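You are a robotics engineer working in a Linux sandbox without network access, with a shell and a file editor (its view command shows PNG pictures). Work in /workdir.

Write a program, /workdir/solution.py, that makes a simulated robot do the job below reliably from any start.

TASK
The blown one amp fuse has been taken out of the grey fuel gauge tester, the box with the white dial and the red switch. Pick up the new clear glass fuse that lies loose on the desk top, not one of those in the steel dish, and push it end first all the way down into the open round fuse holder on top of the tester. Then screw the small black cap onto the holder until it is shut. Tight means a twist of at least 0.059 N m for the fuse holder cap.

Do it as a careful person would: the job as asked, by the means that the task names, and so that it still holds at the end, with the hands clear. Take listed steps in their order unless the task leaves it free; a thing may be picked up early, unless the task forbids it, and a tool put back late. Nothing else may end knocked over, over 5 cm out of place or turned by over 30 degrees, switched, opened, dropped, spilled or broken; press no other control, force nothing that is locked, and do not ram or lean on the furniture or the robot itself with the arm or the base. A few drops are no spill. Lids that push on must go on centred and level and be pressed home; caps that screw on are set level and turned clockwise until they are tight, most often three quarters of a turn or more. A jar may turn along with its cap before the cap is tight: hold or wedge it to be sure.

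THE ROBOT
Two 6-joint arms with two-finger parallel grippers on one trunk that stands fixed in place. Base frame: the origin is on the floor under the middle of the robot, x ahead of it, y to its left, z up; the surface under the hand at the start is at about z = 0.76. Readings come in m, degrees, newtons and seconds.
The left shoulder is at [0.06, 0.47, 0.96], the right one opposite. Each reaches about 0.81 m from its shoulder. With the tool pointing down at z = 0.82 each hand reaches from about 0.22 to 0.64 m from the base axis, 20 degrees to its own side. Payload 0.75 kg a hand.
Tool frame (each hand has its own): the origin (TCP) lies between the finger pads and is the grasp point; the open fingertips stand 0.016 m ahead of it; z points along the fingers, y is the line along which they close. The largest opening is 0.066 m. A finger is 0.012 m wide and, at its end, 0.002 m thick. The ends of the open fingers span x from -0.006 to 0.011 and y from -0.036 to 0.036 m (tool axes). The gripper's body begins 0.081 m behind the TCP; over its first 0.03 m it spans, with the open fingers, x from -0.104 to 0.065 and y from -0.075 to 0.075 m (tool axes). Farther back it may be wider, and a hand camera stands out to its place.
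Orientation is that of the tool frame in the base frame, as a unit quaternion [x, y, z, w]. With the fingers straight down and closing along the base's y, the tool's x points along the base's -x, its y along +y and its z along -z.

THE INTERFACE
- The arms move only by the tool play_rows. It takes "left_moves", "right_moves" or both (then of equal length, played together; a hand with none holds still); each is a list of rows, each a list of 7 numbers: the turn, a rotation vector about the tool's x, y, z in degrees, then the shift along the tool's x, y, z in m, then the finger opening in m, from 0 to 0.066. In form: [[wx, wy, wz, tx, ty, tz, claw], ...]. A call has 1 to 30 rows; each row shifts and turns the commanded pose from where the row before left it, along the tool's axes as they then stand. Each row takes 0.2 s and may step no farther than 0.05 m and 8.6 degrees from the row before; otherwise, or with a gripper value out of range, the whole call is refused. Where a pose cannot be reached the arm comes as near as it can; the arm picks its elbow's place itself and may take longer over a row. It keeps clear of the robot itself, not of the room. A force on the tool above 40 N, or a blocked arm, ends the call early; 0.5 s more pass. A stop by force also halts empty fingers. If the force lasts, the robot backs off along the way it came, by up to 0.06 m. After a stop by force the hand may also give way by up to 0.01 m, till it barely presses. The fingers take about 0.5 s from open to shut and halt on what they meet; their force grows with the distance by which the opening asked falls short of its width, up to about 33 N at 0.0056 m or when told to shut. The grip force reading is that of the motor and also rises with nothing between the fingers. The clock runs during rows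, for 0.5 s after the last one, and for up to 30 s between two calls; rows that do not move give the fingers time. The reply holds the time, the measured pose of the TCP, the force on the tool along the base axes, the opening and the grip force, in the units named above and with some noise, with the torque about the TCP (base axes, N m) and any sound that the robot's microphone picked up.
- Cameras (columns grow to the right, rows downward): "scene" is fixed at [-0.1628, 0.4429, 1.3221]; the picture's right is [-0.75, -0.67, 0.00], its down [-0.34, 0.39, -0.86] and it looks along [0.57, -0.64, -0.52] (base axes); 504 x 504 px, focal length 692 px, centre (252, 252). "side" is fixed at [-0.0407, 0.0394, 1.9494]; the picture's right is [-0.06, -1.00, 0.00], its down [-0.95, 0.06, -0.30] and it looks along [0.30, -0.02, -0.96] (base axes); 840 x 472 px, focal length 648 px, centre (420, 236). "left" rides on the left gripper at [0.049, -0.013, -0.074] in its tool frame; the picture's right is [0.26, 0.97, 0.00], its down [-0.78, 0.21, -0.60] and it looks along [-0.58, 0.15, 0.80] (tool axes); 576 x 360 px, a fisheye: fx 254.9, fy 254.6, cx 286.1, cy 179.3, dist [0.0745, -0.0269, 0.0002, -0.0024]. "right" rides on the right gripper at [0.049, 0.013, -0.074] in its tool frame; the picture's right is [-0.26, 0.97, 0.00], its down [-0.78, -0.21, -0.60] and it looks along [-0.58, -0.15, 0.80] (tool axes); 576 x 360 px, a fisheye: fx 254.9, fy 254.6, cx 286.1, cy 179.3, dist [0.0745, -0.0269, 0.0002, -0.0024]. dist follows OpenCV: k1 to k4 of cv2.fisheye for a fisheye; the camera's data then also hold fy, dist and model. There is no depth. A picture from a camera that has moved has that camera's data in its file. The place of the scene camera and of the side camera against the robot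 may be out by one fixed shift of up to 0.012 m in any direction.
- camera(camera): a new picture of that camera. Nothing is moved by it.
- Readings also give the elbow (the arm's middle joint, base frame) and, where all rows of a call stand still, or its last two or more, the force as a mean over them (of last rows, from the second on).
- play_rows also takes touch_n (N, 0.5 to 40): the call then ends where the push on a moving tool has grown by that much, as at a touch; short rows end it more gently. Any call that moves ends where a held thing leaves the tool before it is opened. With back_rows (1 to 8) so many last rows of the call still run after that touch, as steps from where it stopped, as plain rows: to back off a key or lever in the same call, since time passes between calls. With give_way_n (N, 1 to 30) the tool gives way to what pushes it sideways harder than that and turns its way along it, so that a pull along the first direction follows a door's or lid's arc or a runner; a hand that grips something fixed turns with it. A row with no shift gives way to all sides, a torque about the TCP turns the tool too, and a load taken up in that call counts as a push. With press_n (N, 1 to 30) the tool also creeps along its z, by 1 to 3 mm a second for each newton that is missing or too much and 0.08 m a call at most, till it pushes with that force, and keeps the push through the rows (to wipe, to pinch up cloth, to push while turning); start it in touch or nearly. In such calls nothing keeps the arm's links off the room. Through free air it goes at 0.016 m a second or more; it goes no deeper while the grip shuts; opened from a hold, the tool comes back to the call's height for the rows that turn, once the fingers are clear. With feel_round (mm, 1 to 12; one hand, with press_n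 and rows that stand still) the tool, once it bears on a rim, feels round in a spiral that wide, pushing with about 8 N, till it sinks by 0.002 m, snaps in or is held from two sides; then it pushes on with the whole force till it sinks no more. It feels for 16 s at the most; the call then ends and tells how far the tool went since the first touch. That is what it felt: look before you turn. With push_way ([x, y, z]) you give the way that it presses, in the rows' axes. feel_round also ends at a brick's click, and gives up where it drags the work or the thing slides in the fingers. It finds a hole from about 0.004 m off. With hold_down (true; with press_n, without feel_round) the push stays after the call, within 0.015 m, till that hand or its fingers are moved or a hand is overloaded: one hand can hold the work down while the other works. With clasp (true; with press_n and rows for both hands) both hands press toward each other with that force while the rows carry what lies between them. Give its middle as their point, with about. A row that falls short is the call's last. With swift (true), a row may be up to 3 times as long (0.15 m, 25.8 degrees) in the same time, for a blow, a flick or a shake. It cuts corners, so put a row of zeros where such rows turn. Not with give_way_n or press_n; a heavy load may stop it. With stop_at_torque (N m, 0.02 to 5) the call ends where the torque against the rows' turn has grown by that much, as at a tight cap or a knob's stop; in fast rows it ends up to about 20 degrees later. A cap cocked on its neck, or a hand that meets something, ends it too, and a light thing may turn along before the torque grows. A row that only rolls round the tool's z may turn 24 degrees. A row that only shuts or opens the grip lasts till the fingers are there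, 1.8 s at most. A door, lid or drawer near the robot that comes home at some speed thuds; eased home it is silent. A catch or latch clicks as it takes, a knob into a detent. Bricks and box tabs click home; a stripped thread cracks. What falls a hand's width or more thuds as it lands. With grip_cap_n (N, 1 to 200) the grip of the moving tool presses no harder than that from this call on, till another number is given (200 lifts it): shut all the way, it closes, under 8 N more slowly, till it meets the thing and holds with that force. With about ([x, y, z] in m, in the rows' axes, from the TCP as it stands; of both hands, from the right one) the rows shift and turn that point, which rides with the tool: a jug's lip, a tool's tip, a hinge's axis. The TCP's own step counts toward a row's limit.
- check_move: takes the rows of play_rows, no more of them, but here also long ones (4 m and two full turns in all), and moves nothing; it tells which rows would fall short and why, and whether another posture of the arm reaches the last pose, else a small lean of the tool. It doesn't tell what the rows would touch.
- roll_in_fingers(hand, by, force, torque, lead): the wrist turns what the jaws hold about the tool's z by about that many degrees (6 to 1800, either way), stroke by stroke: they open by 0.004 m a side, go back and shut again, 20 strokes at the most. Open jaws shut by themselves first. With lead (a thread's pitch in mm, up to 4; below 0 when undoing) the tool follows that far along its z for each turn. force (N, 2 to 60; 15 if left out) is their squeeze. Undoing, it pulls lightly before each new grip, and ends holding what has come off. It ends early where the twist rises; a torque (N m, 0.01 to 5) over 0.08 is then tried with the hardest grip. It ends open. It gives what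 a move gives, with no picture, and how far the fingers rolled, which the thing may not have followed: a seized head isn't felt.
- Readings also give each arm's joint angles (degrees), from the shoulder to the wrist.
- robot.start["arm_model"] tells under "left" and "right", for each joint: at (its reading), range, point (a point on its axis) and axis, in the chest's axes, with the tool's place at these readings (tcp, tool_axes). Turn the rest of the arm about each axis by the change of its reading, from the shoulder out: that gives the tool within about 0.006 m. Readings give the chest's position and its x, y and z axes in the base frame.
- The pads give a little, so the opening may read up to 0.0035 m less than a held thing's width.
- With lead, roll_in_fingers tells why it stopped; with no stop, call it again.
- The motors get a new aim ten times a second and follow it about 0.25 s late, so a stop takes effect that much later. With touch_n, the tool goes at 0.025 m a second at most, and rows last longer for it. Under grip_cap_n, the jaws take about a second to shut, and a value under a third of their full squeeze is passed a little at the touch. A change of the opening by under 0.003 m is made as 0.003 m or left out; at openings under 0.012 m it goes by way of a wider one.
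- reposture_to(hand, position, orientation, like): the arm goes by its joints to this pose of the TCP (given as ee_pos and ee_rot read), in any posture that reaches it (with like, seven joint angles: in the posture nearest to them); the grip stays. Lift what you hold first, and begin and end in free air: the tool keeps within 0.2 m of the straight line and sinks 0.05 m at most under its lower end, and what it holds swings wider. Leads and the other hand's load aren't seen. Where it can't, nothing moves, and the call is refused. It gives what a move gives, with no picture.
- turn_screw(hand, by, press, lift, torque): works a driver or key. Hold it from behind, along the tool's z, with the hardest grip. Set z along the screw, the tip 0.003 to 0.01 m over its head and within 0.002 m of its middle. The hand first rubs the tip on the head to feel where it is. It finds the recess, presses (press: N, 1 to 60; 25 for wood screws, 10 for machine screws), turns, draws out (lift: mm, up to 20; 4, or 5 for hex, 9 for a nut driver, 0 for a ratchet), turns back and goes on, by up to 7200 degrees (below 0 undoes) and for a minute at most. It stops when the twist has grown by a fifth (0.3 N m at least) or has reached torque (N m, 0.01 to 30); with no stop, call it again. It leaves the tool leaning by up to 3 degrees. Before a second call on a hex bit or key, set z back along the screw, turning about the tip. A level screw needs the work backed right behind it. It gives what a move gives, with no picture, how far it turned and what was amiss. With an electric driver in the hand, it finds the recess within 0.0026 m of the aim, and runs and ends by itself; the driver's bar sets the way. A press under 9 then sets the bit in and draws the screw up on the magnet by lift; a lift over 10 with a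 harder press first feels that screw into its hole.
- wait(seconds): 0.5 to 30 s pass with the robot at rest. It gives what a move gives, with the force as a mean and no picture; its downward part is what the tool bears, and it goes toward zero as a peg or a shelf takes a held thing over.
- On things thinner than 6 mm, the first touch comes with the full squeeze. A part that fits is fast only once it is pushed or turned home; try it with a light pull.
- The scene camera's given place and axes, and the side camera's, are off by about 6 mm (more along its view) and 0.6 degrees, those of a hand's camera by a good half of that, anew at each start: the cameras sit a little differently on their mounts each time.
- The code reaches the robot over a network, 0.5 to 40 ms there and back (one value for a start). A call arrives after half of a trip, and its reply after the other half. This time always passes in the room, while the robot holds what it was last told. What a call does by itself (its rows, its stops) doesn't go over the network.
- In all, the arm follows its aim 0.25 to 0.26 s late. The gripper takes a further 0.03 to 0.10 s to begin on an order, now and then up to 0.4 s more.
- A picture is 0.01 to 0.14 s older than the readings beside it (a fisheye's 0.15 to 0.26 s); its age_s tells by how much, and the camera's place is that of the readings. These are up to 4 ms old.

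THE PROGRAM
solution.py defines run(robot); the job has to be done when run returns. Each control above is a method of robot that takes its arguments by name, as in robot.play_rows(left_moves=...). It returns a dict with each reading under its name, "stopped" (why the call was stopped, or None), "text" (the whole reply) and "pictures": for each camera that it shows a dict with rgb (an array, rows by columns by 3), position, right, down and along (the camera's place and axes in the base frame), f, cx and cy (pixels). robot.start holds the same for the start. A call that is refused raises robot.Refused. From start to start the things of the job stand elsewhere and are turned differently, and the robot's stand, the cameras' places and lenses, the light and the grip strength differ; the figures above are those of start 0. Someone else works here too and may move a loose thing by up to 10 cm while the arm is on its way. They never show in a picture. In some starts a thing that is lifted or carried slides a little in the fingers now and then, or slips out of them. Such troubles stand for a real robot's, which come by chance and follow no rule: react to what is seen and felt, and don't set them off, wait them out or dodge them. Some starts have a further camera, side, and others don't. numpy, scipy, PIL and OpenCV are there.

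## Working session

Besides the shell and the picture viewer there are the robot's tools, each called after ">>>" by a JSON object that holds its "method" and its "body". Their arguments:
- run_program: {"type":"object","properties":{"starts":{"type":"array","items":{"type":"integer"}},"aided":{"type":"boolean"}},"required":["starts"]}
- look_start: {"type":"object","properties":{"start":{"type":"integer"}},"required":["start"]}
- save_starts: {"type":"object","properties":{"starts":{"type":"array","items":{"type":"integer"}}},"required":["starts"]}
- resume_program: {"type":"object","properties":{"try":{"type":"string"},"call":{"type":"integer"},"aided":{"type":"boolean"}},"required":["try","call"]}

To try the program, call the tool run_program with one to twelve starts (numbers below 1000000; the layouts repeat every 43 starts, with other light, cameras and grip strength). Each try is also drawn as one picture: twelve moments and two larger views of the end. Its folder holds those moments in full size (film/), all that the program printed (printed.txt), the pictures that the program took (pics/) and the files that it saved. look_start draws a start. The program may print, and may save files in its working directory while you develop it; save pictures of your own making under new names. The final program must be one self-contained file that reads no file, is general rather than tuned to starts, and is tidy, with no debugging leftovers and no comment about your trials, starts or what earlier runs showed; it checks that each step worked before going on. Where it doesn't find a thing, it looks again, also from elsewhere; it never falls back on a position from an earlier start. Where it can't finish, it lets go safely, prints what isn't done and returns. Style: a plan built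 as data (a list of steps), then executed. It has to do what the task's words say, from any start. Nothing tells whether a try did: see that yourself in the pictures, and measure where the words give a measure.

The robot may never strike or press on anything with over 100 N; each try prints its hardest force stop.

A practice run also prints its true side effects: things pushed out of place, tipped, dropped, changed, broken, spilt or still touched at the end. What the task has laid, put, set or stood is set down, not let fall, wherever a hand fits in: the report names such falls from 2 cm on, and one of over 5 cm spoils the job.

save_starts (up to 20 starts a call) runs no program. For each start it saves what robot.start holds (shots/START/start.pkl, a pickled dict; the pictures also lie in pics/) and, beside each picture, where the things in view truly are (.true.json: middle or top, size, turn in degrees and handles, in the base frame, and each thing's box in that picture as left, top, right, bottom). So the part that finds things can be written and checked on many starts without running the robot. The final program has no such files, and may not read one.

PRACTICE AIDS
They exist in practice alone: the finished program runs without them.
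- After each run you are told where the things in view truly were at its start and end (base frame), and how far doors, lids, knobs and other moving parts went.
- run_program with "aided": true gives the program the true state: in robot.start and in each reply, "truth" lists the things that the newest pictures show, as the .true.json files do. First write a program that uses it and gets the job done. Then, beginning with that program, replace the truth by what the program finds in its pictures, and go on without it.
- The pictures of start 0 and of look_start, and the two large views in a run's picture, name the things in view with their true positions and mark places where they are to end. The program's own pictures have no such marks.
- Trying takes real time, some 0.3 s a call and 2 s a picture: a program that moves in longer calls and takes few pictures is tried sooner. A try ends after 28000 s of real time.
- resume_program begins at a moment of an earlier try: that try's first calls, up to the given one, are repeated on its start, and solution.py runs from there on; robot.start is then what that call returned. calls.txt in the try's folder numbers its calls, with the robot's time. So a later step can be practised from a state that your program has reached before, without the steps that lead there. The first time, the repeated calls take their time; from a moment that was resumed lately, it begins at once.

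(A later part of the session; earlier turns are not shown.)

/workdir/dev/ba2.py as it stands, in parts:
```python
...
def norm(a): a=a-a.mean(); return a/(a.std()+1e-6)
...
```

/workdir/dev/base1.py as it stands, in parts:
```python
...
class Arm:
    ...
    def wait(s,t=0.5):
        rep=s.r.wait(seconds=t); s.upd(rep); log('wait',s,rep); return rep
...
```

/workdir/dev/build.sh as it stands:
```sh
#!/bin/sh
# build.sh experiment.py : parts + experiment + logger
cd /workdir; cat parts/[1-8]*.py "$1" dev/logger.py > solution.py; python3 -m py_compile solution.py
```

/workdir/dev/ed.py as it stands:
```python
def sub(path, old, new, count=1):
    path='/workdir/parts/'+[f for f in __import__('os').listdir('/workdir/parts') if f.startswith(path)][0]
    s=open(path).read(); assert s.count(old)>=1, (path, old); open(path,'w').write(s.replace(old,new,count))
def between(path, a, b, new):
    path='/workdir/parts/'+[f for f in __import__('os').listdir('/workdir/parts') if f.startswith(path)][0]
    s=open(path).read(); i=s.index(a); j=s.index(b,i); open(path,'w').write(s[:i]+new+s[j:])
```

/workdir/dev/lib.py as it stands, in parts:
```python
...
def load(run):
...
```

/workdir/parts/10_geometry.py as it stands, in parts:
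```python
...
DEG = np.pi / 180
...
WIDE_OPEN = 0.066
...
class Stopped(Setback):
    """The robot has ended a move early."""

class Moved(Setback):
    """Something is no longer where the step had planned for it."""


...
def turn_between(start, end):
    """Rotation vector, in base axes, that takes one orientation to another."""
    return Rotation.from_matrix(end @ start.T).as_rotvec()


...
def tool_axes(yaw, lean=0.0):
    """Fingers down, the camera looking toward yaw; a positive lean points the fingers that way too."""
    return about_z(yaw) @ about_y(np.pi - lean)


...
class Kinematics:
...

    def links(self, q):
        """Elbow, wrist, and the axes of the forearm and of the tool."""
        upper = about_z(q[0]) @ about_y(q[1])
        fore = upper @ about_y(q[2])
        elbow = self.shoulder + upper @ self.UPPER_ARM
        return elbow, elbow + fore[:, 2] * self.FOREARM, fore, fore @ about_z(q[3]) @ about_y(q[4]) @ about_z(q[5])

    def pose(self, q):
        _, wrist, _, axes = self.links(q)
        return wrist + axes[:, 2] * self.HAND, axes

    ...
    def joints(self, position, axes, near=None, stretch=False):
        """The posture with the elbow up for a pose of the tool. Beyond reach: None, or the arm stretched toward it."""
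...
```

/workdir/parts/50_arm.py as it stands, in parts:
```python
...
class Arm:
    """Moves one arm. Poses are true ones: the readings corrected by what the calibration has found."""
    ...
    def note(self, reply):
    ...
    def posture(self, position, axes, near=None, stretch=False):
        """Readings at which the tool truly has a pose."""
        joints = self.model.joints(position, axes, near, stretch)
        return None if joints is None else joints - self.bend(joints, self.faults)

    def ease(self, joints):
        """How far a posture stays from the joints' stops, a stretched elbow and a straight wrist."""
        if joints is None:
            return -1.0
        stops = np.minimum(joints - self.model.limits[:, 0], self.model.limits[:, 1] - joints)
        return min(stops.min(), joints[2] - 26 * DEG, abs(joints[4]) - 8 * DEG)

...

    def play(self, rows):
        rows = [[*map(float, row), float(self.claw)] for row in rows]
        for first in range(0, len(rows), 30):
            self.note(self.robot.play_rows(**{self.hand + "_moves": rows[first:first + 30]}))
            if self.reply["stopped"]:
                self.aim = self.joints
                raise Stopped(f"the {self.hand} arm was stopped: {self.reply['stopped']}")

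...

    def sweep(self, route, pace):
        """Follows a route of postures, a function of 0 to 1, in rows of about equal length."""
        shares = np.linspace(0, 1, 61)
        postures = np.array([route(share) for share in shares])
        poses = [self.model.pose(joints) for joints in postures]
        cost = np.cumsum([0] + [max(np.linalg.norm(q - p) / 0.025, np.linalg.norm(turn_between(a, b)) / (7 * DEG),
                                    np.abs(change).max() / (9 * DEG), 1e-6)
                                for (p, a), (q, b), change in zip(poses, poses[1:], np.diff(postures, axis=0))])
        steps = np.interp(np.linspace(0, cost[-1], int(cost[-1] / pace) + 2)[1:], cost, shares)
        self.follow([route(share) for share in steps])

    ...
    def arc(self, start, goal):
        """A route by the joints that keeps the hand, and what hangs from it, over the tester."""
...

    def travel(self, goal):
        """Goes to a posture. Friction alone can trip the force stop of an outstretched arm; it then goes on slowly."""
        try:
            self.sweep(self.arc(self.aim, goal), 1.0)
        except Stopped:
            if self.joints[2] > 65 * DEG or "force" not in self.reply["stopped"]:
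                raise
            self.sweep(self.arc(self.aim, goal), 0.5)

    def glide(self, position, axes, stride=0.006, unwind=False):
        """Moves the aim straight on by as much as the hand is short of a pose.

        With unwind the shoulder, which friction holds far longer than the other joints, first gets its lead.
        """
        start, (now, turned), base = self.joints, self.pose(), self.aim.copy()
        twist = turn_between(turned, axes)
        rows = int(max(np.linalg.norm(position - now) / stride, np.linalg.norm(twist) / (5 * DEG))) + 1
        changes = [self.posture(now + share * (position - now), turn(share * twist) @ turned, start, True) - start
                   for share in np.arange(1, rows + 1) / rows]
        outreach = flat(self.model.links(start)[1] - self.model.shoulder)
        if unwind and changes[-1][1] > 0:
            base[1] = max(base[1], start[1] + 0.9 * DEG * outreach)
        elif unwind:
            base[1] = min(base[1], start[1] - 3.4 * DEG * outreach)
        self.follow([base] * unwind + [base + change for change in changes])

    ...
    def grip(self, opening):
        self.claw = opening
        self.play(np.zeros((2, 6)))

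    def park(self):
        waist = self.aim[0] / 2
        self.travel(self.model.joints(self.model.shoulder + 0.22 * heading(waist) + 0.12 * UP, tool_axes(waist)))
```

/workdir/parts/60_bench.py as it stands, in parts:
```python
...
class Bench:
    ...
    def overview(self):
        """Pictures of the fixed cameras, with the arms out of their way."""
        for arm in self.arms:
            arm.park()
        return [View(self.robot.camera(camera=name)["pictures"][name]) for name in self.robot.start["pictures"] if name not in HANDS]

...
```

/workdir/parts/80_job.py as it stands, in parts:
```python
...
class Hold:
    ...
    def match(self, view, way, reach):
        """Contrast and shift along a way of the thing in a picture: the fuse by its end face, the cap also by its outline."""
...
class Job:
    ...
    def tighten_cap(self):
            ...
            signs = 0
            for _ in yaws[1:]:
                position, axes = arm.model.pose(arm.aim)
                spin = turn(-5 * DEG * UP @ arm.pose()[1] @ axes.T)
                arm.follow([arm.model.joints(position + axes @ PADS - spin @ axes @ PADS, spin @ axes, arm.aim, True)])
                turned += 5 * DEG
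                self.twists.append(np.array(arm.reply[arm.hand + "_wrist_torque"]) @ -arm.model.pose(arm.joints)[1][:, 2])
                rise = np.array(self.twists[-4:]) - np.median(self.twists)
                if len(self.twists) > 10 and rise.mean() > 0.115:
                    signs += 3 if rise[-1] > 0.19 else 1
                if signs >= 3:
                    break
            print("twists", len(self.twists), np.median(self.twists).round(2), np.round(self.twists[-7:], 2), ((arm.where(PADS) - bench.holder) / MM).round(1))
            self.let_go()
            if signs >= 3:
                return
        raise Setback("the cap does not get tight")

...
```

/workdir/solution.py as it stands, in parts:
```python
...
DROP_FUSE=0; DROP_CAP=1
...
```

```bash
cd /workdir && python3 - <<'EOF'
import pickle,glob,re
D=pickle.load(open('/workdir/runs/029_start50/log.pkl','rb'))
for n in (454,703,704,711):
    e=[e for e in D['log'] if e['n']==n][0]
    print(n,[l for l in e['rep']['text'].split('\n') if 'short' in l or 'reach' in l], [k for k in e['rep'] if not k.startswith(('left','right'))], e['rep']['stopped'])
import collections
for f in sorted(glob.glob('/workdir/runs/02[2-9]*/log.pkl')):
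    if '029_start50' in f: continue
    D=pickle.load(open(f,'rb'))
    for e in D['log']:
        if e['n']>0:
            L=[l for l in e['rep']['text'].split('\n') if not re.match(r'(t|left_|right_|chest|left joints|right joints|truth)',l)]
            if L and e['call']!='camera': print(f.split('/')[3],e['n'],e['who'][2:6],[l[:200] for l in L])
EOF
grep -n "to_reading" parts/*.py
```

```text
454 ["left hand out of reach, approached as far as the arm can: row 27 (row 27: the arm would meet the robot's body; short by 0.025 m and 2.0 degrees)"] ['stopped', 'text', 't', 'chest position', 'chest axes', 'truth', 'pictures'] None
703 ["left hand out of reach, approached as far as the arm can: row 27 (row 27: the arm would meet the robot's body; short by 0.008 m and 0.0 degrees)"] ['stopped', 'text', 't', 'chest position', 'chest axes', 'stops so far', 'truth', 'pictures'] None
704 ["left hand out of reach, approached as far as the arm can: row 1 (row 1: the arm would meet the robot's body; short by 0.025 m and 2.0 degrees)"] ['stopped', 'text', 't', 'chest position', 'chest axes', 'stops so far', 'truth', 'pictures'] None
711 ['left hand out of reach, approached as far as the arm can: row 9 (row 9: the arm is stretched; short by 0.011 m and 3.0 degrees)'] ['stopped', 'text', 't', 'chest position', 'chest axes', 'stops so far', 'truth', 'pictures'] None
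023_start26 23 ['sweep', 'travel', 'calibrate', 'use'] ["left hand out of reach, approached as far as the arm can: row 13 (row 13: the arm would meet the robot's body; short by 0.006 m and 3.0 degrees)"]
023_start26 320 ['shift', 'press', 'seat_cap', 'run'] ['stops so far: 1, the hardest at 50 N', 'stopped in row 1 (left hand): the force on the tool passed its limit at 50 N (the readings are from after the stop); the commanded pose is now the measured one']
023_start26 321 ['glide', 'lift', 'withdraw', 'recover'] ['stops so far: 1, the hardest at 50 N']
023_start26 322 ['glide', 'lift', 'withdraw', 'recover'] ['stops so far: 1, the hardest at 50 N']
023_start26 323 ['glide', 'lift', 'withdraw', 'recover'] ['stops so far: 1, the hardest at 50 N']
023_start26 324 ['glide', 'withdraw', 'recover', 'run'] ['stops so far: 1, the hardest at 50 N']
023_start26 325 ['sweep', 'travel', 'approach', 'put_down'] ['stops so far: 1, the hardest at 50 N']
023_start26 326 ['sweep', 'travel', 'approach', 'put_down'] ['stops so far: 1, the hardest at 50 N']
023_start26 327 ['glide', 'approach', 'put_down', 'recover'] ['stops so far: 1, the hardest at 50 N']
023_start26 328 ['recover', 'run', 'run', '<module>'] ['stops so far: 1, the hardest at 50 N']
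023_start26 330 ['glide', 'lower', 'put_down', 'recover'] ['stops so far: 1, the hardest at 50 N']
023_start26 331 ['shift', 'lower', 'put_down', 'recover'] ['stops so far: 1, the hardest at 50 N']
023_start26 332 ['shift', 'lower', 'put_down', 'recover'] ['stops so far: 1, the hardest at 50 N']
023_start26 333 ['shift', 'lower', 'put_down', 'recover'] ['stops so far: 1, the hardest at 50 N']
023_start26 334 ['shift', 'lower', 'put_down', 'recover'] ['stops so far: 1, the hardest at 50 N']
023_start26 335 ['shift', 'lower', 'put_down', 'recover'] ['stops so far: 1, the hardest at 50 N']
023_start26 336 ['shift', 'lower', 'put_down', 'recover'] ['stops so far: 1, the hardest at 50 N']
023_start26 337 ['shift', 'lower', 'put_down', 'recover'] ['stops so far: 1, the hardest at 50 N']
023_start26 338 ['shift', 'lower', 'put_down', 'recover'] ['stops so far: 1, the hardest at 50 N']
023_start26 339 ['shift', 'lower', 'put_down', 'recover'] ['stops so far: 1, the hardest at 50 N']
023_start26 340 ['shift', 'lower', 'put_down', 'recover'] ['stops so far: 1, the hardest at 50 N']
023_start26 341 ['shift', 'lower', 'put_down', 'recover'] ['stops so far: 1, the hardest at 50 N']
023_start26 342 ['shift', 'lower', 'put_down', 'recover'] ['stops so far: 1, the hardest at 50 N']
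023_start26 343 ['shift', 'lower', 'put_down', 'recover'] ['stops so far: 1, the hardest at 50 N']
023_start26 344 ['shift', 'lower', 'put_down', 'recover'] ['stops so far: 1, the hardest at 50 N']
023_start26 345 ['shift', 'lower', 'put_down', 'recover'] ['stops so far: 1, the hardest at 50 N']
023_start26 346 ['shift', 'lower', 'put_down', 'recover'] ['stops so far: 1, the hardest at 50 N']
023_start26 347 ['shift', 'lower', 'put_down', 'recover'] ['stops so far: 1, the hardest at 50 N']
023_start26 348 ['shift', 'lower', 'put_down', 'recover'] ['stops so far: 1, the hardest at 50 N']
023_start26 349 ['shift', 'lower', 'put_down', 'recover'] ['stops so far: 1, the hardest at 50 N']
023_start26 350 ['shift', 'lower', 'put_down', 'recover'] ['stops so far: 1, the hardest at 50 N']
023_start26 351 ['shift', 'lower', 'put_down', 'recover'] ['stops so far: 1, the hardest at 50 N']
023_start26 352 ['shift', 'lower', 'put_down', 'recover'] ['stops so far: 1, the hardest at 50 N']
023_start26 353 ['shift', 'lower', 'put_down', 'recover'] ['stops so far: 1, the hardest at 50 N']
023_start26 354 ['let_go', 'put_down', 'recover', 'run'] ['stops so far: 1, the hardest at 50 N']
023_start26 355 ['glide', 'lift', 'withdraw', 'let_go'] ['stops so far: 1, the hardest at 50 N']
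023_start26 356 ['glide', 'lift', 'withdraw', 'let_go'] ['stops so far: 1, the hardest at 50 N']
023_start26 357 ['glide', 'lift', 'withdraw', 'let_go'] ['stops so far: 1, the hardest at 50 N']
023_start26 358 ['glide', 'withdraw', 'let_go', 'put_down'] ['stops so far: 1, the hardest at 50 N']
023_start26 359 ['recover', 'run', 'run', '<module>'] ['stops so far: 1, the hardest at 50 N']
023_start26 360 ['sweep', 'travel', 'views_of', 'confirm'] ['stops so far: 1, the hardest at 50 N']
023_start26 361 ['confirm', 'fetch', 'seat_cap', 'run'] ['stops so far: 1, the hardest at 50 N']
023_start26 363 ['sweep', 'travel', 'approach', 'pick'] ['stops so far: 1, the hardest at 50 N']
023_start26 364 ['glide', 'approach', 'pick', 'fetch'] ['stops so far: 1, the hardest at 50 N']
023_start26 365 ['glide', 'lower', 'pick', 'fetch'] ['stops so far: 1, the hardest at 50 N']
023_start26 366 ['shift', 'lower', 'pick', 'fetch'] ['stops so far: 1, the hardest at 50 N']
023_start26 367 ['shift', 'lower', 'pick', 'fetch'] ['stops so far: 1, the hardest at 50 N']
023_start26 368 ['shift', 'lower', 'pick', 'fetch'] ['stops so far: 1, the hardest at 50 N']
023_start26 369 ['shift', 'lower', 'pick', 'fetch'] ['stops so far: 1, the hardest at 50 N']
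023_start26 370 ['shift', 'lower', 'pick', 'fetch'] ['stops so far: 1, the hardest at 50 N']
023_start26 371 ['shift', 'lower', 'pick', 'fetch'] ['stops so far: 1, the hardest at 50 N']
023_start26 372 ['shift', 'lower', 'pick', 'fetch'] ['stops so far: 1, the hardest at 50 N']
023_start26 373 ['shift', 'lower', 'pick', 'fetch'] ['stops so far: 1, the hardest at 50 N']
023_start26 374 ['shift', 'lower', 'pick', 'fetch'] ['stops so far: 1, the hardest at 50 N']
023_start26 375 ['shift', 'lower', 'pick', 'fetch'] ['stops so far: 1, the hardest at 50 N']
023_start26 376 ['shift', 'lower', 'pick', 'fetch'] ['stops so far: 1, the hardest at 50 N']
023_start26 377 ['shift', 'lower', 'pick', 'fetch'] ['stops so far: 1, the hardest at 50 N']
023_start26 378 ['shift', 'lower', 'pick', 'fetch'] ['stops so far: 1, the hardest at 50 N']
023_start26 379 ['shift', 'lower', 'pick', 'fetch'] ['stops so far: 1, the hardest at 50 N']
023_start26 380 ['shift', 'lower', 'pick', 'fetch'] ['stops so far: 1, the hardest at 50 N']
023_start26 381 ['shift', 'lower', 'pick', 'fetch'] ['stops so far: 1, the hardest at 50 N']
023_start26 382 ['pick', 'fetch', 'seat_cap', 'run'] ['stops so far: 1, the hardest at 50 N']
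023_start26 383 ['fetch', 'seat_cap', 'run', 'run'] ['stops so far: 1, the hardest at 50 N']
023_start26 385 ['glide', 'lift', 'withdraw', 'pick'] ['stops so far: 1, the hardest at 50 N']
023_start26 386 ['glide', 'lift', 'withdraw', 'pick'] ['stops so far: 1, the hardest at 50 N']
023_start26 387 ['glide', 'lift', 'withdraw', 'pick'] ['stops so far: 1, the hardest at 50 N']
023_start26 388 ['glide', 'withdraw', 'pick', 'fetch'] ['stops so far: 1, the hardest at 50 N']
023_start26 389 ['sweep', 'travel', 'views_of', 'fuse_lean'] ['stops so far: 1, the hardest at 50 N']
023_start26 390 ['fuse_lean', 'mate', 'seat_cap', 'run'] ['stops so far: 1, the hardest at 50 N']
023_start26 392 ['sweep', 'travel', 'approach', 'hover'] ['stops so far: 1, the hardest at 50 N']
023_start26 393 ['sweep', 'travel', 'approach', 'hover'] ['stops so far: 1, the hardest at 50 N']
023_start26 394 ['glide', 'approach', 'hover', 'mate'] ['stops so far: 1, the hardest at 50 N']
023_start26 395 ['mate', 'seat_cap', 'run', 'run'] ['stops so far: 1, the hardest at 50 N']
023_start26 397 ['glide', 'mate', 'seat_cap', 'run'] ['stops so far: 1, the hardest at 50 N']
023_start26 398 ['glide', 'lower', 'mate', 'seat_cap'] ['stops so far: 1, the hardest at 50 N']
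023_start26 399 ['shift', 'lower', 'mate', 'seat_cap'] ['stops so far: 1, the hardest at 50 N']
023_start26 400 ['shift', 'lower', 'mate', 'seat_cap'] ['stops so far: 1, the hardest at 50 N']
023_start26 401 ['shift', 'lower', 'mate', 'seat_cap'] ['stops so far: 1, the hardest at 50 N']
023_start26 402 ['shift', 'lower', 'mate', 'seat_cap'] ['stops so far: 1, the hardest at 50 N']
023_start26 403 ['shift', 'lower', 'mate', 'seat_cap'] ['stops so far: 1, the hardest at 50 N']
023_start26 404 ['shift', 'lower', 'mate', 'seat_cap'] ['stops so far: 1, the hardest at 50 N']
023_start26 405 ['shift', 'lower', 'mate', 'seat_cap'] ['stops so far: 1, the hardest at 50 N']
023_start26 406 ['shift', 'lower', 'mate', 'seat_cap'] ['stops so far: 1, the hardest at 50 N']
023_start26 407 ['shift', 'lower', 'mate', 'seat_cap'] ['stops so far: 1, the hardest at 50 N']
023_start26 408 ['shift', 'lower', 'mate', 'seat_cap'] ['stops so far: 1, the hardest at 50 N']
023_start26 409 ['shift', 'lower', 'mate', 'seat_cap'] ['stops so far: 1, the hardest at 50 N']
023_start26 410 ['shift', 'lower', 'mate', 'seat_cap'] ['stops so far: 1, the hardest at 50 N']
023_start26 411 ['shift', 'lower', 'mate', 'seat_cap'] ['stops so far: 1, the hardest at 50 N']
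023_start26 412 ['shift', 'lower', 'mate', 'seat_cap'] ['stops so far: 1, the hardest at 50 N']
023_start26 413 ['shift', 'lower', 'mate', 'seat_cap'] ['stops so far: 1, the hardest at 50 N']
023_start26 414 ['shift', 'lower', 'mate', 'seat_cap'] ['stops so far: 1, the hardest at 50 N']
023_start26 415 ['shift', 'lower', 'mate', 'seat_cap'] ['stops so far: 1, the hardest at 50 N']
023_start26 416 ['shift', 'lower', 'mate', 'seat_cap'] ['stops so far: 1, the hardest at 50 N']
023_start26 417 ['shift', 'lower', 'mate', 'seat_cap'] ['stops so far: 1, the hardest at 50 N']
023_start26 418 ['shift', 'press', 'seat_cap', 'run'] ['stops so far: 1, the hardest at 50 N']
023_start26 419 ['shift', 'press', 'seat_cap', 'run'] ['stops so far: 1, the hardest at 50 N']
023_start26 420 ['shift', 'press', 'seat_cap', 'run'] ['stops so far: 1, the hardest at 50 N']
023_start26 421 ['shift', 'press', 'seat_cap', 'run'] ['stops so far: 1, the hardest at 50 N']
023_start26 422 ['shift', 'press', 'seat_cap', 'run'] ['stops so far: 1, the hardest at 50 N']
023_start26 423 ['shift', 'press', 'seat_cap', 'run'] ['stops so far: 1, the hardest at 50 N']
023_start26 424 ['shift', 'press', 'seat_cap', 'run'] ['stops so far: 1, the hardest at 50 N']
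023_start26 425 ['shift', 'press', 'seat_cap', 'run'] ['stops so far: 1, the hardest at 50 N']
023_start26 426 ['shift', 'press', 'seat_cap', 'run'] ['stops so far: 1, the hardest at 50 N']
023_start26 427 ['shift', 'press', 'seat_cap', 'run'] ['stops so far: 1, the hardest at 50 N']
023_start26 428 ['shift', 'press', 'seat_cap', 'run'] ['stops so far: 1, the hardest at 50 N']
023_start26 429 ['shift', 'press', 'seat_cap', 'run'] ['stops so far: 2, the hardest at 50 N', 'stopped in row 1 (left hand): the force on the tool passed its limit at 48 N (the readings are from after the stop); the commanded pose is now the measured one']
023_start26 430 ['glide', 'lift', 'withdraw', 'recover'] ['stops so far: 2, the hardest at 50 N']
023_start26 431 ['glide', 'lift', 'withdraw', 'recover'] ['stops so far: 2, the hardest at 50 N']
023_start26 432 ['glide', 'lift', 'withdraw', 'recover'] ['stops so far: 2, the hardest at 50 N']
023_start26 433 ['glide', 'withdraw', 'recover', 'run'] ['stops so far: 2, the hardest at 50 N']
023_start26 434 ['sweep', 'travel', 'approach', 'put_down'] ['stops so far: 2, the hardest at 50 N']
023_start26 435 ['sweep', 'travel', 'approach', 'put_down'] ['stops so far: 2, the hardest at 50 N']
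023_start26 436 ['glide', 'approach', 'put_down', 'recover'] ['stops so far: 2, the hardest at 50 N']
023_start26 437 ['recover', 'run', 'run', '<module>'] ['stops so far: 2, the hardest at 50 N']
023_start26 439 ['glide', 'lower', 'put_down', 'recover'] ['stops so far: 2, the hardest at 50 N']
023_start26 440 ['shift', 'lower', 'put_down', 'recover'] ['stops so far: 2, the hardest at 50 N']
023_start26 441 ['shift', 'lower', 'put_down', 'recover'] ['stops so far: 2, the hardest at 50 N']
023_start26 442 ['shift', 'lower', 'put_down', 'recover'] ['stops so far: 2, the hardest at 50 N']
023_start26 443 ['shift', 'lower', 'put_down', 'recover'] ['stops so far: 2, the hardest at 50 N']
023_start26 444 ['shift', 'lower', 'put_down', 'recover'] ['stops so far: 2, the hardest at 50 N']
023_start26 445 ['shift', 'lower', 'put_down', 'recover'] ['stops so far: 2, the hardest at 50 N']
023_start26 446 ['shift', 'lower', 'put_down', 'recover'] ['stops so far: 2, the hardest at 50 N']
023_start26 447 ['shift', 'lower', 'put_down', 'recover'] ['stops so far: 2, the hardest at 50 N']
023_start26 448 ['shift', 'lower', 'put_down', 'recover'] ['stops so far: 2, the hardest at 50 N']
023_start26 449 ['shift', 'lower', 'put_down', 'recover'] ['stops so far: 2, the hardest at 50 N']
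023_start26 450 ['shift', 'lower', 'put_down', 'recover'] ['stops so far: 2, the hardest at 50 N']
023_start26 451 ['shift', 'lower', 'put_down', 'recover'] ['stops so far: 2, the hardest at 50 N']
023_start26 452 ['shift', 'lower', 'put_down', 'recover'] ['stops so far: 2, the hardest at 50 N']
023_start26 453 ['shift', 'lower', 'put_down', 'recover'] ['stops so far: 2, the hardest at 50 N']
023_start26 454 ['shift', 'lower', 'put_down', 'recover'] ['stops so far: 2, the hardest at 50 N']
023_start26 455 ['shift', 'lower', 'put_down', 'recover'] ['stops so far: 2, the hardest at 50 N']
023_start26 456 ['shift', 'lower', 'put_down', 'recover'] ['stops so far: 2, the hardest at 50 N']
023_start26 457 ['shift', 'lower', 'put_down', 'recover'] ['stops so far: 2, the hardest at 50 N']
023_start26 458 ['shift', 'lower', 'put_down', 'recover'] ['stops so far: 2, the hardest at 50 N']
023_start26 459 ['shift', 'lower', 'put_down', 'recover'] ['stops so far: 2, the hardest at 50 N']
023_start26 460 ['shift', 'lower', 'put_down', 'recover'] ['stops so far: 2, the hardest at 50 N']
023_start26 461 ['shift', 'lower', 'put_down', 'recover'] ['stops so far: 2, the hardest at 50 N']
023_start26 462 ['shift', 'lower', 'put_down', 'recover'] ['stops so far: 2, the hardest at 50 N']
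023_start26 463 ['shift', 'lower', 'put_down', 'recover'] ['stops so far: 2, the hardest at 50 N']
023_start26 464 ['let_go', 'put_down', 'recover', 'run'] ['stops so far: 2, the hardest at 50 N']
023_start26 465 ['glide', 'lift', 'withdraw', 'let_go'] ['stops so far: 2, the hardest at 50 N']
< truncated lines 146-1173 >
...'travel', 'views_of', '<genexpr>'] ['stops so far: 3, the hardest at 48 N']
023_start9 566 ['<genexpr>', 'sight_tester', 'use', 'fetch'] ['stops so far: 3, the hardest at 48 N']
023_start9 568 ['sweep', 'travel', 'views_of', '<genexpr>'] ['stops so far: 3, the hardest at 48 N']
023_start9 569 ['<genexpr>', 'sight_tester', 'use', 'fetch'] ['stops so far: 3, the hardest at 48 N']
023_start9 571 ['sweep', 'travel', 'park', 'overview'] ['stops so far: 3, the hardest at 48 N']
023_start9 572 ['sweep', 'travel', 'park', 'overview'] ['stops so far: 3, the hardest at 48 N']
023_start9 575 ['sweep', 'travel', 'views_of', '<genexpr>'] ['stops so far: 3, the hardest at 48 N']
023_start9 576 ['<genexpr>', 'sight_tester', 'use', 'fetch'] ['stops so far: 3, the hardest at 48 N']
023_start9 578 ['sweep', 'travel', 'views_of', 'confirm'] ['stops so far: 3, the hardest at 48 N']
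023_start9 579 ['confirm', 'fetch', 'seat_cap', 'run'] ['stops so far: 3, the hardest at 48 N']
023_start9 581 ['sweep', 'travel', 'views_of', 'confirm'] ['stops so far: 3, the hardest at 48 N']
023_start9 582 ['confirm', 'fetch', 'seat_cap', 'run'] ['stops so far: 3, the hardest at 48 N']
023_start9 584 ['sweep', 'travel', 'views_of', 'confirm'] ['stops so far: 3, the hardest at 48 N']
023_start9 585 ['sweep', 'travel', 'views_of', 'confirm'] ['stops so far: 3, the hardest at 48 N']
023_start9 586 ['confirm', 'fetch', 'seat_cap', 'run'] ['stops so far: 3, the hardest at 48 N']
023_start9 588 ['sweep', 'travel', 'views_of', 'search'] ['stops so far: 3, the hardest at 48 N']
023_start9 589 ['search', 'fetch', 'seat_cap', 'run'] ['stops so far: 3, the hardest at 48 N']
023_start9 591 ['sweep', 'travel', 'views_of', 'search'] ['stops so far: 3, the hardest at 48 N']
023_start9 592 ['search', 'fetch', 'seat_cap', 'run'] ['stops so far: 3, the hardest at 48 N']
023_start9 594 ['sweep', 'travel', 'views_of', 'search'] ['stops so far: 3, the hardest at 48 N']
023_start9 595 ['search', 'fetch', 'seat_cap', 'run'] ['stops so far: 3, the hardest at 48 N']
023_start9 597 ['sweep', 'travel', 'park', 'overview'] ['stops so far: 3, the hardest at 48 N']
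023_start9 598 ['sweep', 'travel', 'park', 'overview'] ['stops so far: 3, the hardest at 48 N']
023_start9 601 ['sweep', 'travel', 'park', 'use'] ['stops so far: 3, the hardest at 48 N']
023_start9 602 ['sweep', 'travel', 'views_of', '<genexpr>'] ['stops so far: 3, the hardest at 48 N']
023_start9 603 ['<genexpr>', 'sight_tester', 'use', 'fetch'] ['stops so far: 3, the hardest at 48 N']
023_start9 605 ['sweep', 'travel', 'views_of', 'confirm'] ['stops so far: 3, the hardest at 48 N']
023_start9 606 ['confirm', 'fetch', 'seat_cap', 'run'] ['stops so far: 3, the hardest at 48 N']
023_start9 608 ['sweep', 'travel', 'views_of', 'confirm'] ['stops so far: 3, the hardest at 48 N']
023_start9 609 ['confirm', 'fetch', 'seat_cap', 'run'] ['stops so far: 3, the hardest at 48 N']
023_start9 611 ['sweep', 'travel', 'approach', 'pick'] ['stops so far: 3, the hardest at 48 N']
023_start9 612 ['glide', 'approach', 'pick', 'fetch'] ['stops so far: 3, the hardest at 48 N']
023_start9 613 ['glide', 'lower', 'pick', 'fetch'] ['stops so far: 3, the hardest at 48 N']
023_start9 614 ['shift', 'lower', 'pick', 'fetch'] ['stops so far: 3, the hardest at 48 N']
023_start9 615 ['shift', 'lower', 'pick', 'fetch'] ['stops so far: 3, the hardest at 48 N']
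023_start9 616 ['shift', 'lower', 'pick', 'fetch'] ['stops so far: 3, the hardest at 48 N']
023_start9 617 ['shift', 'lower', 'pick', 'fetch'] ['stops so far: 3, the hardest at 48 N']
023_start9 618 ['shift', 'lower', 'pick', 'fetch'] ['stops so far: 3, the hardest at 48 N']
023_start9 619 ['shift', 'lower', 'pick', 'fetch'] ['stops so far: 3, the hardest at 48 N']
023_start9 620 ['shift', 'lower', 'pick', 'fetch'] ['stops so far: 3, the hardest at 48 N']
023_start9 621 ['shift', 'lower', 'pick', 'fetch'] ['stops so far: 3, the hardest at 48 N']
023_start9 622 ['shift', 'lower', 'pick', 'fetch'] ['stops so far: 3, the hardest at 48 N']
023_start9 623 ['shift', 'lower', 'pick', 'fetch'] ['stops so far: 3, the hardest at 48 N']
023_start9 624 ['shift', 'lower', 'pick', 'fetch'] ['stops so far: 3, the hardest at 48 N']
023_start9 625 ['shift', 'lower', 'pick', 'fetch'] ['stops so far: 3, the hardest at 48 N']
023_start9 626 ['shift', 'lower', 'pick', 'fetch'] ['stops so far: 3, the hardest at 48 N']
023_start9 627 ['shift', 'lower', 'pick', 'fetch'] ['stops so far: 3, the hardest at 48 N']
023_start9 628 ['shift', 'lower', 'pick', 'fetch'] ['stops so far: 3, the hardest at 48 N']
023_start9 629 ['shift', 'lower', 'pick', 'fetch'] ['stops so far: 3, the hardest at 48 N']
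023_start9 630 ['shift', 'lower', 'pick', 'fetch'] ['stops so far: 3, the hardest at 48 N']
023_start9 631 ['shift', 'lower', 'pick', 'fetch'] ['stops so far: 3, the hardest at 48 N']
023_start9 632 ['shift', 'lower', 'pick', 'fetch'] ['stops so far: 3, the hardest at 48 N']
023_start9 633 ['shift', 'lower', 'pick', 'fetch'] ['stops so far: 3, the hardest at 48 N']
023_start9 634 ['shift', 'lower', 'pick', 'fetch'] ['stops so far: 3, the hardest at 48 N']
023_start9 635 ['pick', 'fetch', 'seat_cap', 'run'] ['stops so far: 3, the hardest at 48 N']
023_start9 636 ['recover', 'run', 'run', '<module>'] ['stops so far: 3, the hardest at 48 N']
023_start9 637 ['glide', 'lift', 'withdraw', 'recover'] ['stops so far: 3, the hardest at 48 N']
023_start9 638 ['glide', 'lift', 'withdraw', 'recover'] ['stops so far: 3, the hardest at 48 N']
023_start9 639 ['glide', 'lift', 'withdraw', 'recover'] ['stops so far: 3, the hardest at 48 N']
023_start9 640 ['glide', 'withdraw', 'recover', 'run'] ['stops so far: 3, the hardest at 48 N']
023_start9 641 ['sweep', 'travel', 'views_of', 'confirm'] ['stops so far: 3, the hardest at 48 N']
023_start9 642 ['confirm', 'fetch', 'seat_cap', 'run'] ['stops so far: 3, the hardest at 48 N']
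023_start9 644 ['sweep', 'travel', 'approach', 'pick'] ['stops so far: 3, the hardest at 48 N']
023_start9 645 ['glide', 'approach', 'pick', 'fetch'] ['stops so far: 3, the hardest at 48 N']
023_start9 646 ['glide', 'lower', 'pick', 'fetch'] ['stops so far: 3, the hardest at 48 N']
023_start9 647 ['shift', 'lower', 'pick', 'fetch'] ['stops so far: 3, the hardest at 48 N']
023_start9 648 ['shift', 'lower', 'pick', 'fetch'] ['stops so far: 3, the hardest at 48 N']
023_start9 649 ['shift', 'lower', 'pick', 'fetch'] ['stops so far: 3, the hardest at 48 N']
023_start9 650 ['shift', 'lower', 'pick', 'fetch'] ['stops so far: 3, the hardest at 48 N']
023_start9 651 ['shift', 'lower', 'pick', 'fetch'] ['stops so far: 3, the hardest at 48 N']
023_start9 652 ['shift', 'lower', 'pick', 'fetch'] ['stops so far: 3, the hardest at 48 N']
023_start9 653 ['shift', 'lower', 'pick', 'fetch'] ['stops so far: 3, the hardest at 48 N']
023_start9 654 ['shift', 'lower', 'pick', 'fetch'] ['stops so far: 3, the hardest at 48 N']
023_start9 655 ['shift', 'lower', 'pick', 'fetch'] ['stops so far: 3, the hardest at 48 N']
023_start9 656 ['shift', 'lower', 'pick', 'fetch'] ['stops so far: 3, the hardest at 48 N']
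023_start9 657 ['shift', 'lower', 'pick', 'fetch'] ['stops so far: 3, the hardest at 48 N']
023_start9 658 ['shift', 'lower', 'pick', 'fetch'] ['stops so far: 3, the hardest at 48 N']
023_start9 659 ['shift', 'lower', 'pick', 'fetch'] ['stops so far: 3, the hardest at 48 N']
023_start9 660 ['shift', 'lower', 'pick', 'fetch'] ['stops so far: 3, the hardest at 48 N']
023_start9 661 ['shift', 'lower', 'pick', 'fetch'] ['stops so far: 3, the hardest at 48 N']
023_start9 662 ['shift', 'lower', 'pick', 'fetch'] ['stops so far: 3, the hardest at 48 N']
023_start9 663 ['shift', 'lower', 'pick', 'fetch'] ['stops so far: 3, the hardest at 48 N']
023_start9 664 ['shift', 'lower', 'pick', 'fetch'] ['stops so far: 3, the hardest at 48 N']
023_start9 665 ['shift', 'lower', 'pick', 'fetch'] ['stops so far: 3, the hardest at 48 N']
023_start9 666 ['pick', 'fetch', 'seat_cap', 'run'] ['stops so far: 3, the hardest at 48 N']
023_start9 667 ['recover', 'run', 'run', '<module>'] ['stops so far: 3, the hardest at 48 N']
023_start9 668 ['glide', 'lift', 'withdraw', 'recover'] ['stops so far: 3, the hardest at 48 N']
023_start9 669 ['glide', 'lift', 'withdraw', 'recover'] ['stops so far: 3, the hardest at 48 N']
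023_start9 670 ['glide', 'lift', 'withdraw', 'recover'] ['stops so far: 3, the hardest at 48 N']
023_start9 671 ['glide', 'withdraw', 'recover', 'run'] ['stops so far: 3, the hardest at 48 N']
023_start9 672 ['sweep', 'travel', 'views_of', 'confirm'] ['stops so far: 3, the hardest at 48 N']
023_start9 673 ['confirm', 'fetch', 'seat_cap', 'run'] ['stops so far: 3, the hardest at 48 N']
023_start9 675 ['sweep', 'travel', 'views_of', 'confirm'] ['stops so far: 3, the hardest at 48 N']
023_start9 676 ['confirm', 'fetch', 'seat_cap', 'run'] ['stops so far: 3, the hardest at 48 N']
023_start9 678 ['sweep', 'travel', 'views_of', 'confirm'] ['stops so far: 3, the hardest at 48 N']
023_start9 679 ['confirm', 'fetch', 'seat_cap', 'run'] ['stops so far: 3, the hardest at 48 N']
023_start9 681 ['sweep', 'travel', 'approach', 'pick'] ['stops so far: 3, the hardest at 48 N']
023_start9 682 ['glide', 'approach', 'pick', 'fetch'] ['stops so far: 3, the hardest at 48 N']
023_start9 683 ['glide', 'lower', 'pick', 'fetch'] ['stops so far: 3, the hardest at 48 N']
023_start9 684 ['shift', 'lower', 'pick', 'fetch'] ['stops so far: 3, the hardest at 48 N']
023_start9 685 ['shift', 'lower', 'pick', 'fetch'] ['stops so far: 3, the hardest at 48 N']
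023_start9 686 ['shift', 'lower', 'pick', 'fetch'] ['stops so far: 3, the hardest at 48 N']
023_start9 687 ['shift', 'lower', 'pick', 'fetch'] ['stops so far: 3, the hardest at 48 N']
023_start9 688 ['shift', 'lower', 'pick', 'fetch'] ['stops so far: 3, the hardest at 48 N']
023_start9 689 ['shift', 'lower', 'pick', 'fetch'] ['stops so far: 3, the hardest at 48 N']
023_start9 690 ['shift', 'lower', 'pick', 'fetch'] ['stops so far: 3, the hardest at 48 N']
023_start9 691 ['shift', 'lower', 'pick', 'fetch'] ['stops so far: 3, the hardest at 48 N']
023_start9 692 ['shift', 'lower', 'pick', 'fetch'] ['stops so far: 3, the hardest at 48 N']
023_start9 693 ['shift', 'lower', 'pick', 'fetch'] ['stops so far: 3, the hardest at 48 N']
023_start9 694 ['shift', 'lower', 'pick', 'fetch'] ['stops so far: 3, the hardest at 48 N']
023_start9 695 ['shift', 'lower', 'pick', 'fetch'] ['stops so far: 3, the hardest at 48 N']
023_start9 696 ['shift', 'lower', 'pick', 'fetch'] ['stops so far: 3, the hardest at 48 N']
023_start9 697 ['shift', 'lower', 'pick', 'fetch'] ['stops so far: 3, the hardest at 48 N']
023_start9 698 ['shift', 'lower', 'pick', 'fetch'] ['stops so far: 3, the hardest at 48 N']
023_start9 699 ['shift', 'lower', 'pick', 'fetch'] ['stops so far: 3, the hardest at 48 N']
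023_start9 700 ['shift', 'lower', 'pick', 'fetch'] ['stops so far: 3, the hardest at 48 N']
023_start9 701 ['shift', 'lower', 'pick', 'fetch'] ['stops so far: 3, the hardest at 48 N']
023_start9 702 ['pick', 'fetch', 'seat_cap', 'run'] ['stops so far: 3, the hardest at 48 N']
023_start9 703 ['recover', 'run', 'run', '<module>'] ['stops so far: 3, the hardest at 48 N']
023_start9 704 ['glide', 'lift', 'withdraw', 'recover'] ['stops so far: 3, the hardest at 48 N']
023_start9 705 ['glide', 'lift', 'withdraw', 'recover'] ['stops so far: 3, the hardest at 48 N']
023_start9 706 ['glide', 'lift', 'withdraw', 'recover'] ['stops so far: 3, the hardest at 48 N']
023_start9 707 ['glide', 'withdraw', 'recover', 'run'] ['stops so far: 3, the hardest at 48 N']
023_start9 708 ['sweep', 'travel', 'views_of', 'confirm'] ['stops so far: 3, the hardest at 48 N']
023_start9 709 ['confirm', 'fetch', 'seat_cap', 'run'] ['stops so far: 3, the hardest at 48 N']
023_start9 711 ['sweep', 'travel', 'views_of', 'confirm'] ['stops so far: 3, the hardest at 48 N']
023_start9 712 ['confirm', 'fetch', 'seat_cap', 'run'] ['stops so far: 3, the hardest at 48 N']
023_start9 714 ['sweep', 'travel', 'approach', 'pick'] ['stops so far: 3, the hardest at 48 N']
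023_start9 715 ['glide', 'approach', 'pick', 'fetch'] ['stops so far: 3, the hardest at 48 N']
023_start9 716 ['glide', 'lower', 'pick', 'fetch'] ['stops so far: 3, the hardest at 48 N']
023_start9 717 ['shift', 'lower', 'pick', 'fetch'] ['stops so far: 3, the hardest at 48 N']
023_start9 718 ['shift', 'lower', 'pick', 'fetch'] ['stops so far: 3, the hardest at 48 N']
023_start9 719 ['shift', 'lower', 'pick', 'fetch'] ['stops so far: 3, the hardest at 48 N']
023_start9 720 ['shift', 'lower', 'pick', 'fetch'] ['stops so far: 3, the hardest at 48 N']
023_start9 721 ['shift', 'lower', 'pick', 'fetch'] ['stops so far: 3, the hardest at 48 N']
023_start9 722 ['shift', 'lower', 'pick', 'fetch'] ['stops so far: 3, the hardest at 48 N']
023_start9 723 ['shift', 'lower', 'pick', 'fetch'] ['stops so far: 3, the hardest at 48 N']
023_start9 724 ['shift', 'lower', 'pick', 'fetch'] ['stops so far: 3, the hardest at 48 N']
023_start9 725 ['shift', 'lower', 'pick', 'fetch'] ['stops so far: 3, the hardest at 48 N']
023_start9 726 ['shift', 'lower', 'pick', 'fetch'] ['stops so far: 3, the hardest at 48 N']
023_start9 727 ['shift', 'lower', 'pick', 'fetch'] ['stops so far: 3, the hardest at 48 N']
023_start9 728 ['shift', 'lower', 'pick', 'fetch'] ['stops so far: 3, the hardest at 48 N']
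023_start9 729 ['shift', 'lower', 'pick', 'fetch'] ['stops so far: 3, the hardest at 48 N']
023_start9 730 ['shift', 'lower', 'pick', 'fetch'] ['stops so far: 3, the hardest at 48 N']
023_start9 731 ['shift', 'lower', 'pick', 'fetch'] ['stops so far: 3, the hardest at 48 N']
023_start9 732 ['pick', 'fetch', 'seat_cap', 'run'] ['stops so far: 3, the hardest at 48 N']
023_start9 733 ['recover', 'run', 'run', '<module>'] ['stops so far: 3, the hardest at 48 N']
023_start9 734 ['glide', 'lift', 'withdraw', 'recover'] ['stops so far: 3, the hardest at 48 N']
023_start9 735 ['glide', 'lift', 'withdraw', 'recover'] ['stops so far: 3, the hardest at 48 N']
023_start9 736 ['glide', 'lift', 'withdraw', 'recover'] ['stops so far: 3, the hardest at 48 N']
023_start9 737 ['glide', 'withdraw', 'recover', 'run'] ['stops so far: 3, the hardest at 48 N']
024_start26 23 ['sweep', 'travel', 'calibrate', 'use'] ["left hand out of reach, approached as far as the arm can: row 13 (row 13: the arm would meet the robot's body; short by 0.006 m and 3.0 degrees)"]
025_start56 667 ['sweep', 'travel', 'views_of', 'search'] ["left hand out of reach, approached as far as the arm can: row 1 (row 1: the arm would meet the robot's body; short by 0.009 m and 1.0 degrees)"]
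027_start44 283 ['follow', 'glide', 'withdraw', 'pick'] ['heard: thud']
027_start50 83 ['follow', 'sweep', 'travel', 'approach'] ['heard: thud']
029_start46 254 ['follow', 'glide', 'withdraw', 'pick'] ['heard: thud']
parts/10_geometry.py:130:    def to_reading(self, joints):
```

```bash
cd /workdir && python3 - <<'EOF'
import pickle,glob,re,numpy as np
np.set_printoptions(precision=3,suppress=True)
for r,ns in (('024_start26',(20,23,24,26)),('025_start56',(666,667))):
    D=pickle.load(open(f'/workdir/runs/{r}/log.pkl','rb'))
    for e in D['log']:
        if e['n'] in ns and e['call']!='camera': print(r,e['n'],e['rep']['left_ee_pos'],e['rep']['left_joint angles'],len(e['kw'].get('left_moves',[])),np.degrees(e['arms']['left'][1]).round())
mx=[]
for f in sorted(glob.glob('/workdir/runs/02[4-6]*/log.pkl')):
    D=pickle.load(open(f,'rb'))
    mx.append(max(e['rep'][h+'_joint angles'][3] for e in D['log'] if e['n']>0 and 'calibrate' in e['who'] and e['call']=='wait' for h in ('left','right')))
print(np.round(mx))
EOF
```

```text
024_start26 20 [0.2426, 0.2261, 0.8859] [69.5, 23.2, 0.0, 105.4, -25.4, 90.9, -27.3] 7 [-69.  23. 105.  24.  91.  27.]
024_start26 23 [0.2144, 0.3165, 0.8902] [83.8, -23.7, 0.0, 163.5, -67.1, 48.1, -56.1] 13 [-85. -27. 166.  67.  46.  59.]
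024_start26 24 [0.2143, 0.3167, 0.89] [83.8, -23.7, 0.0, 163.6, -67.1, 48.1, -56.1] 0 [-85. -27. 166.  67.  46.  59.]
024_start26 26 [0.245, 0.3025, 0.8899] [58.0, -16.6, 0.0, 146.1, -29.9, 43.2, -98.1] 5 [-59. -17. 147.  29.  42. 101.]
025_start56 666 [0.2224, 0.5623, 0.9029] [-26.2, -38.8, 0.0, 156.3, -4.6, 44.4, -163.9] 30 [ 31. -46. 164.   5.  45. 165.]
025_start56 667 [0.2101, 0.5603, 0.896] [-27.4, -40.8, 0.0, 158.7, -4.5, 44.5, -164.0] 2 [ 31. -46. 164.   5.  45. 165.]
[116. 112. 164. 113. 116. 119. 122. 115. 116. 113. 125. 114. 120. 118.
 116. 117. 112. 124. 113. 112.]
```

```bash
cd /workdir && cat > /tmp/e2.py <<'EOF'
exec(open('/workdir/dev/ed.py').read())
between('10','    def to_reading','    def links','')
sub('10','''class Moved(Setback):''','''class Short(Setback):
    """The robot has kept a hand from going where it was sent."""


class Moved(Setback):''')
sub('50','''"""How far a posture stays from the joints' stops, a stretched elbow and a straight wrist."""''',
 '''"""How far a posture stays from the joints' stops, a stretched or folded elbow and a straight wrist."""''')
sub('50','joints[2] - 26 * DEG, abs','joints[2] - 26 * DEG, 142 * DEG - joints[2], abs')
between('50','    def play(self, rows):','    def sweep','''    def play(self, postures):
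        """Plays a row for each posture. Rows are steps from the robot's own aim, of which self.aim is a copy."""
        poses = [self.model.pose(joints) for joints in [self.aim, *postures]]
        rows = [np.r_[turn_between(a, b) @ a / DEG, (q - p) @ a, self.claw].tolist() for (p, a), (q, b) in zip(poses, poses[1:])]
        reply = self.robot.play_rows(**{self.hand + "_moves": rows})
        self.note(reply)
        self.aim = self.joints
        if reply["stopped"]:
            raise Stopped(f"the {self.hand} arm was stopped: {reply['stopped']}")
        if "out of reach" in reply["text"]:
            self.note(self.robot.reposture_to(hand=self.hand, position=reply[self.hand + "_ee_pos"],
                                              orientation=reply[self.hand + "_ee_rot"], like=reply[self.hand + "_joint angles"]))
            raise Short(f"the {self.hand} arm fell short")
        self.aim = postures[-1]

    def follow(self, postures):
        """Passes through postures, in steps and calls no longer than the robot takes."""
        path = [self.aim]
        for goal in postures:
            (p, a), (q, b) = self.model.pose(path[-1]), self.model.pose(goal)
            steps = int(max(np.linalg.norm(q - p) / 0.04, np.linalg.norm(turn_between(a, b)) / (8 * DEG))) + 1
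            path.extend(np.linspace(path[-1], goal, steps + 1)[1:])
        for first in range(1, len(path), 30):
            self.play(path[first:first + 30])

''')
between('50','    def travel(self, goal):','    def glide','''    def travel(self, goal):
        """Goes to a posture, or as near as the robot allows.

        Friction alone can trip the force stop of an outstretched arm; it then goes on slowly.
        """
        for pace in (1.0, 0.5):
            try:
                return self.sweep(self.arc(self.aim, goal), pace)
            except Short:
                continue
            except Stopped:
                if pace < 1 or self.joints[2] > 65 * DEG or "force" not in self.reply["stopped"]:
                    raise

''')
sub('50','''        self.claw = opening
        self.play(np.zeros((2, 6)))''','''        self.claw = min(opening, WIDE_OPEN)
        self.play([self.aim] * 2)''')
sub('80','''                if len(self.twists) > 10 and rise.mean() > 0.115:
                    signs += 3 if rise[-1] > 0.19 else 1
''','''                if len(self.twists) > 10:
                    signs += (rise.mean() > 0.11) + 3 * (rise[-2:].mean() > 0.155)
''')
EOF
python3 /tmp/e2.py
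cat > dev/drop.py <<'EOF'


# ---- dev only: lets each thing fall once while it is carried
import sys as _sys
_play=Arm.play; DROPS={'fuse':DROP_FUSE,'cap':DROP_CAP}; _rng=np.random.default_rng(); _left={}
def _play2(s,rows):
    f=_sys._getframe(1); who=[]
    while f: who.append(f.f_code.co_name); f=f.f_back
    name='cap' if 'seat_cap' in who else 'fuse'
    if s.load and not s.claw and DROPS[name] and 'lower' not in who and 'grip' not in who:
        _left.setdefault(name,int(_rng.integers(*globals().get('DROP_AT',(3,26)))))
        if len(rows)>=_left[name]:
            DROPS[name]-=1; _play(s,rows[:_left.pop(name)])
            print('DROP',name,s.pose()[0].round(3),who[2:6])
            s.claw=s.opening+0.008; _play(s,[s.aim]*3); s.claw=0.0; _play(s,[s.aim]*3)
            raise Stopped('the thing has left the tool')
        _left[name]-=len(rows)
    _play(s,rows)
Arm.play=_play2
EOF
cat > dev/exp.py <<'EOF'


def run(robot):
    job=Job(robot); b=job.bench; b.overview(); a=b.arms[0]
    def lag(t): a.note(robot.wait(seconds=0.5)); print(t,((a.aim-a.joints)/DEG).round(1),[l[:150] for l in a.reply['text'].split('\n') if 'reach' in l])
    far=a.posture(np.array([.42,.1,.92]),tool_axes(-0.5))
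    lag('park'); a.travel(far); lag('far'); a.park(); lag('park')
    for q in ([-85,-27,166,67,46,59],[31,-48,167,5,45,165]):
        try: a.sweep(a.arc(a.aim,np.array(q)*DEG),1.0)
        except (Setback,robot.Refused) as t: print(repr(t)[:200])
        lag('folded'); a.travel(far); lag('far'); a.park(); lag('park')
EOF
dev/build.sh dev/exp.py
```

```text
(no output)
```

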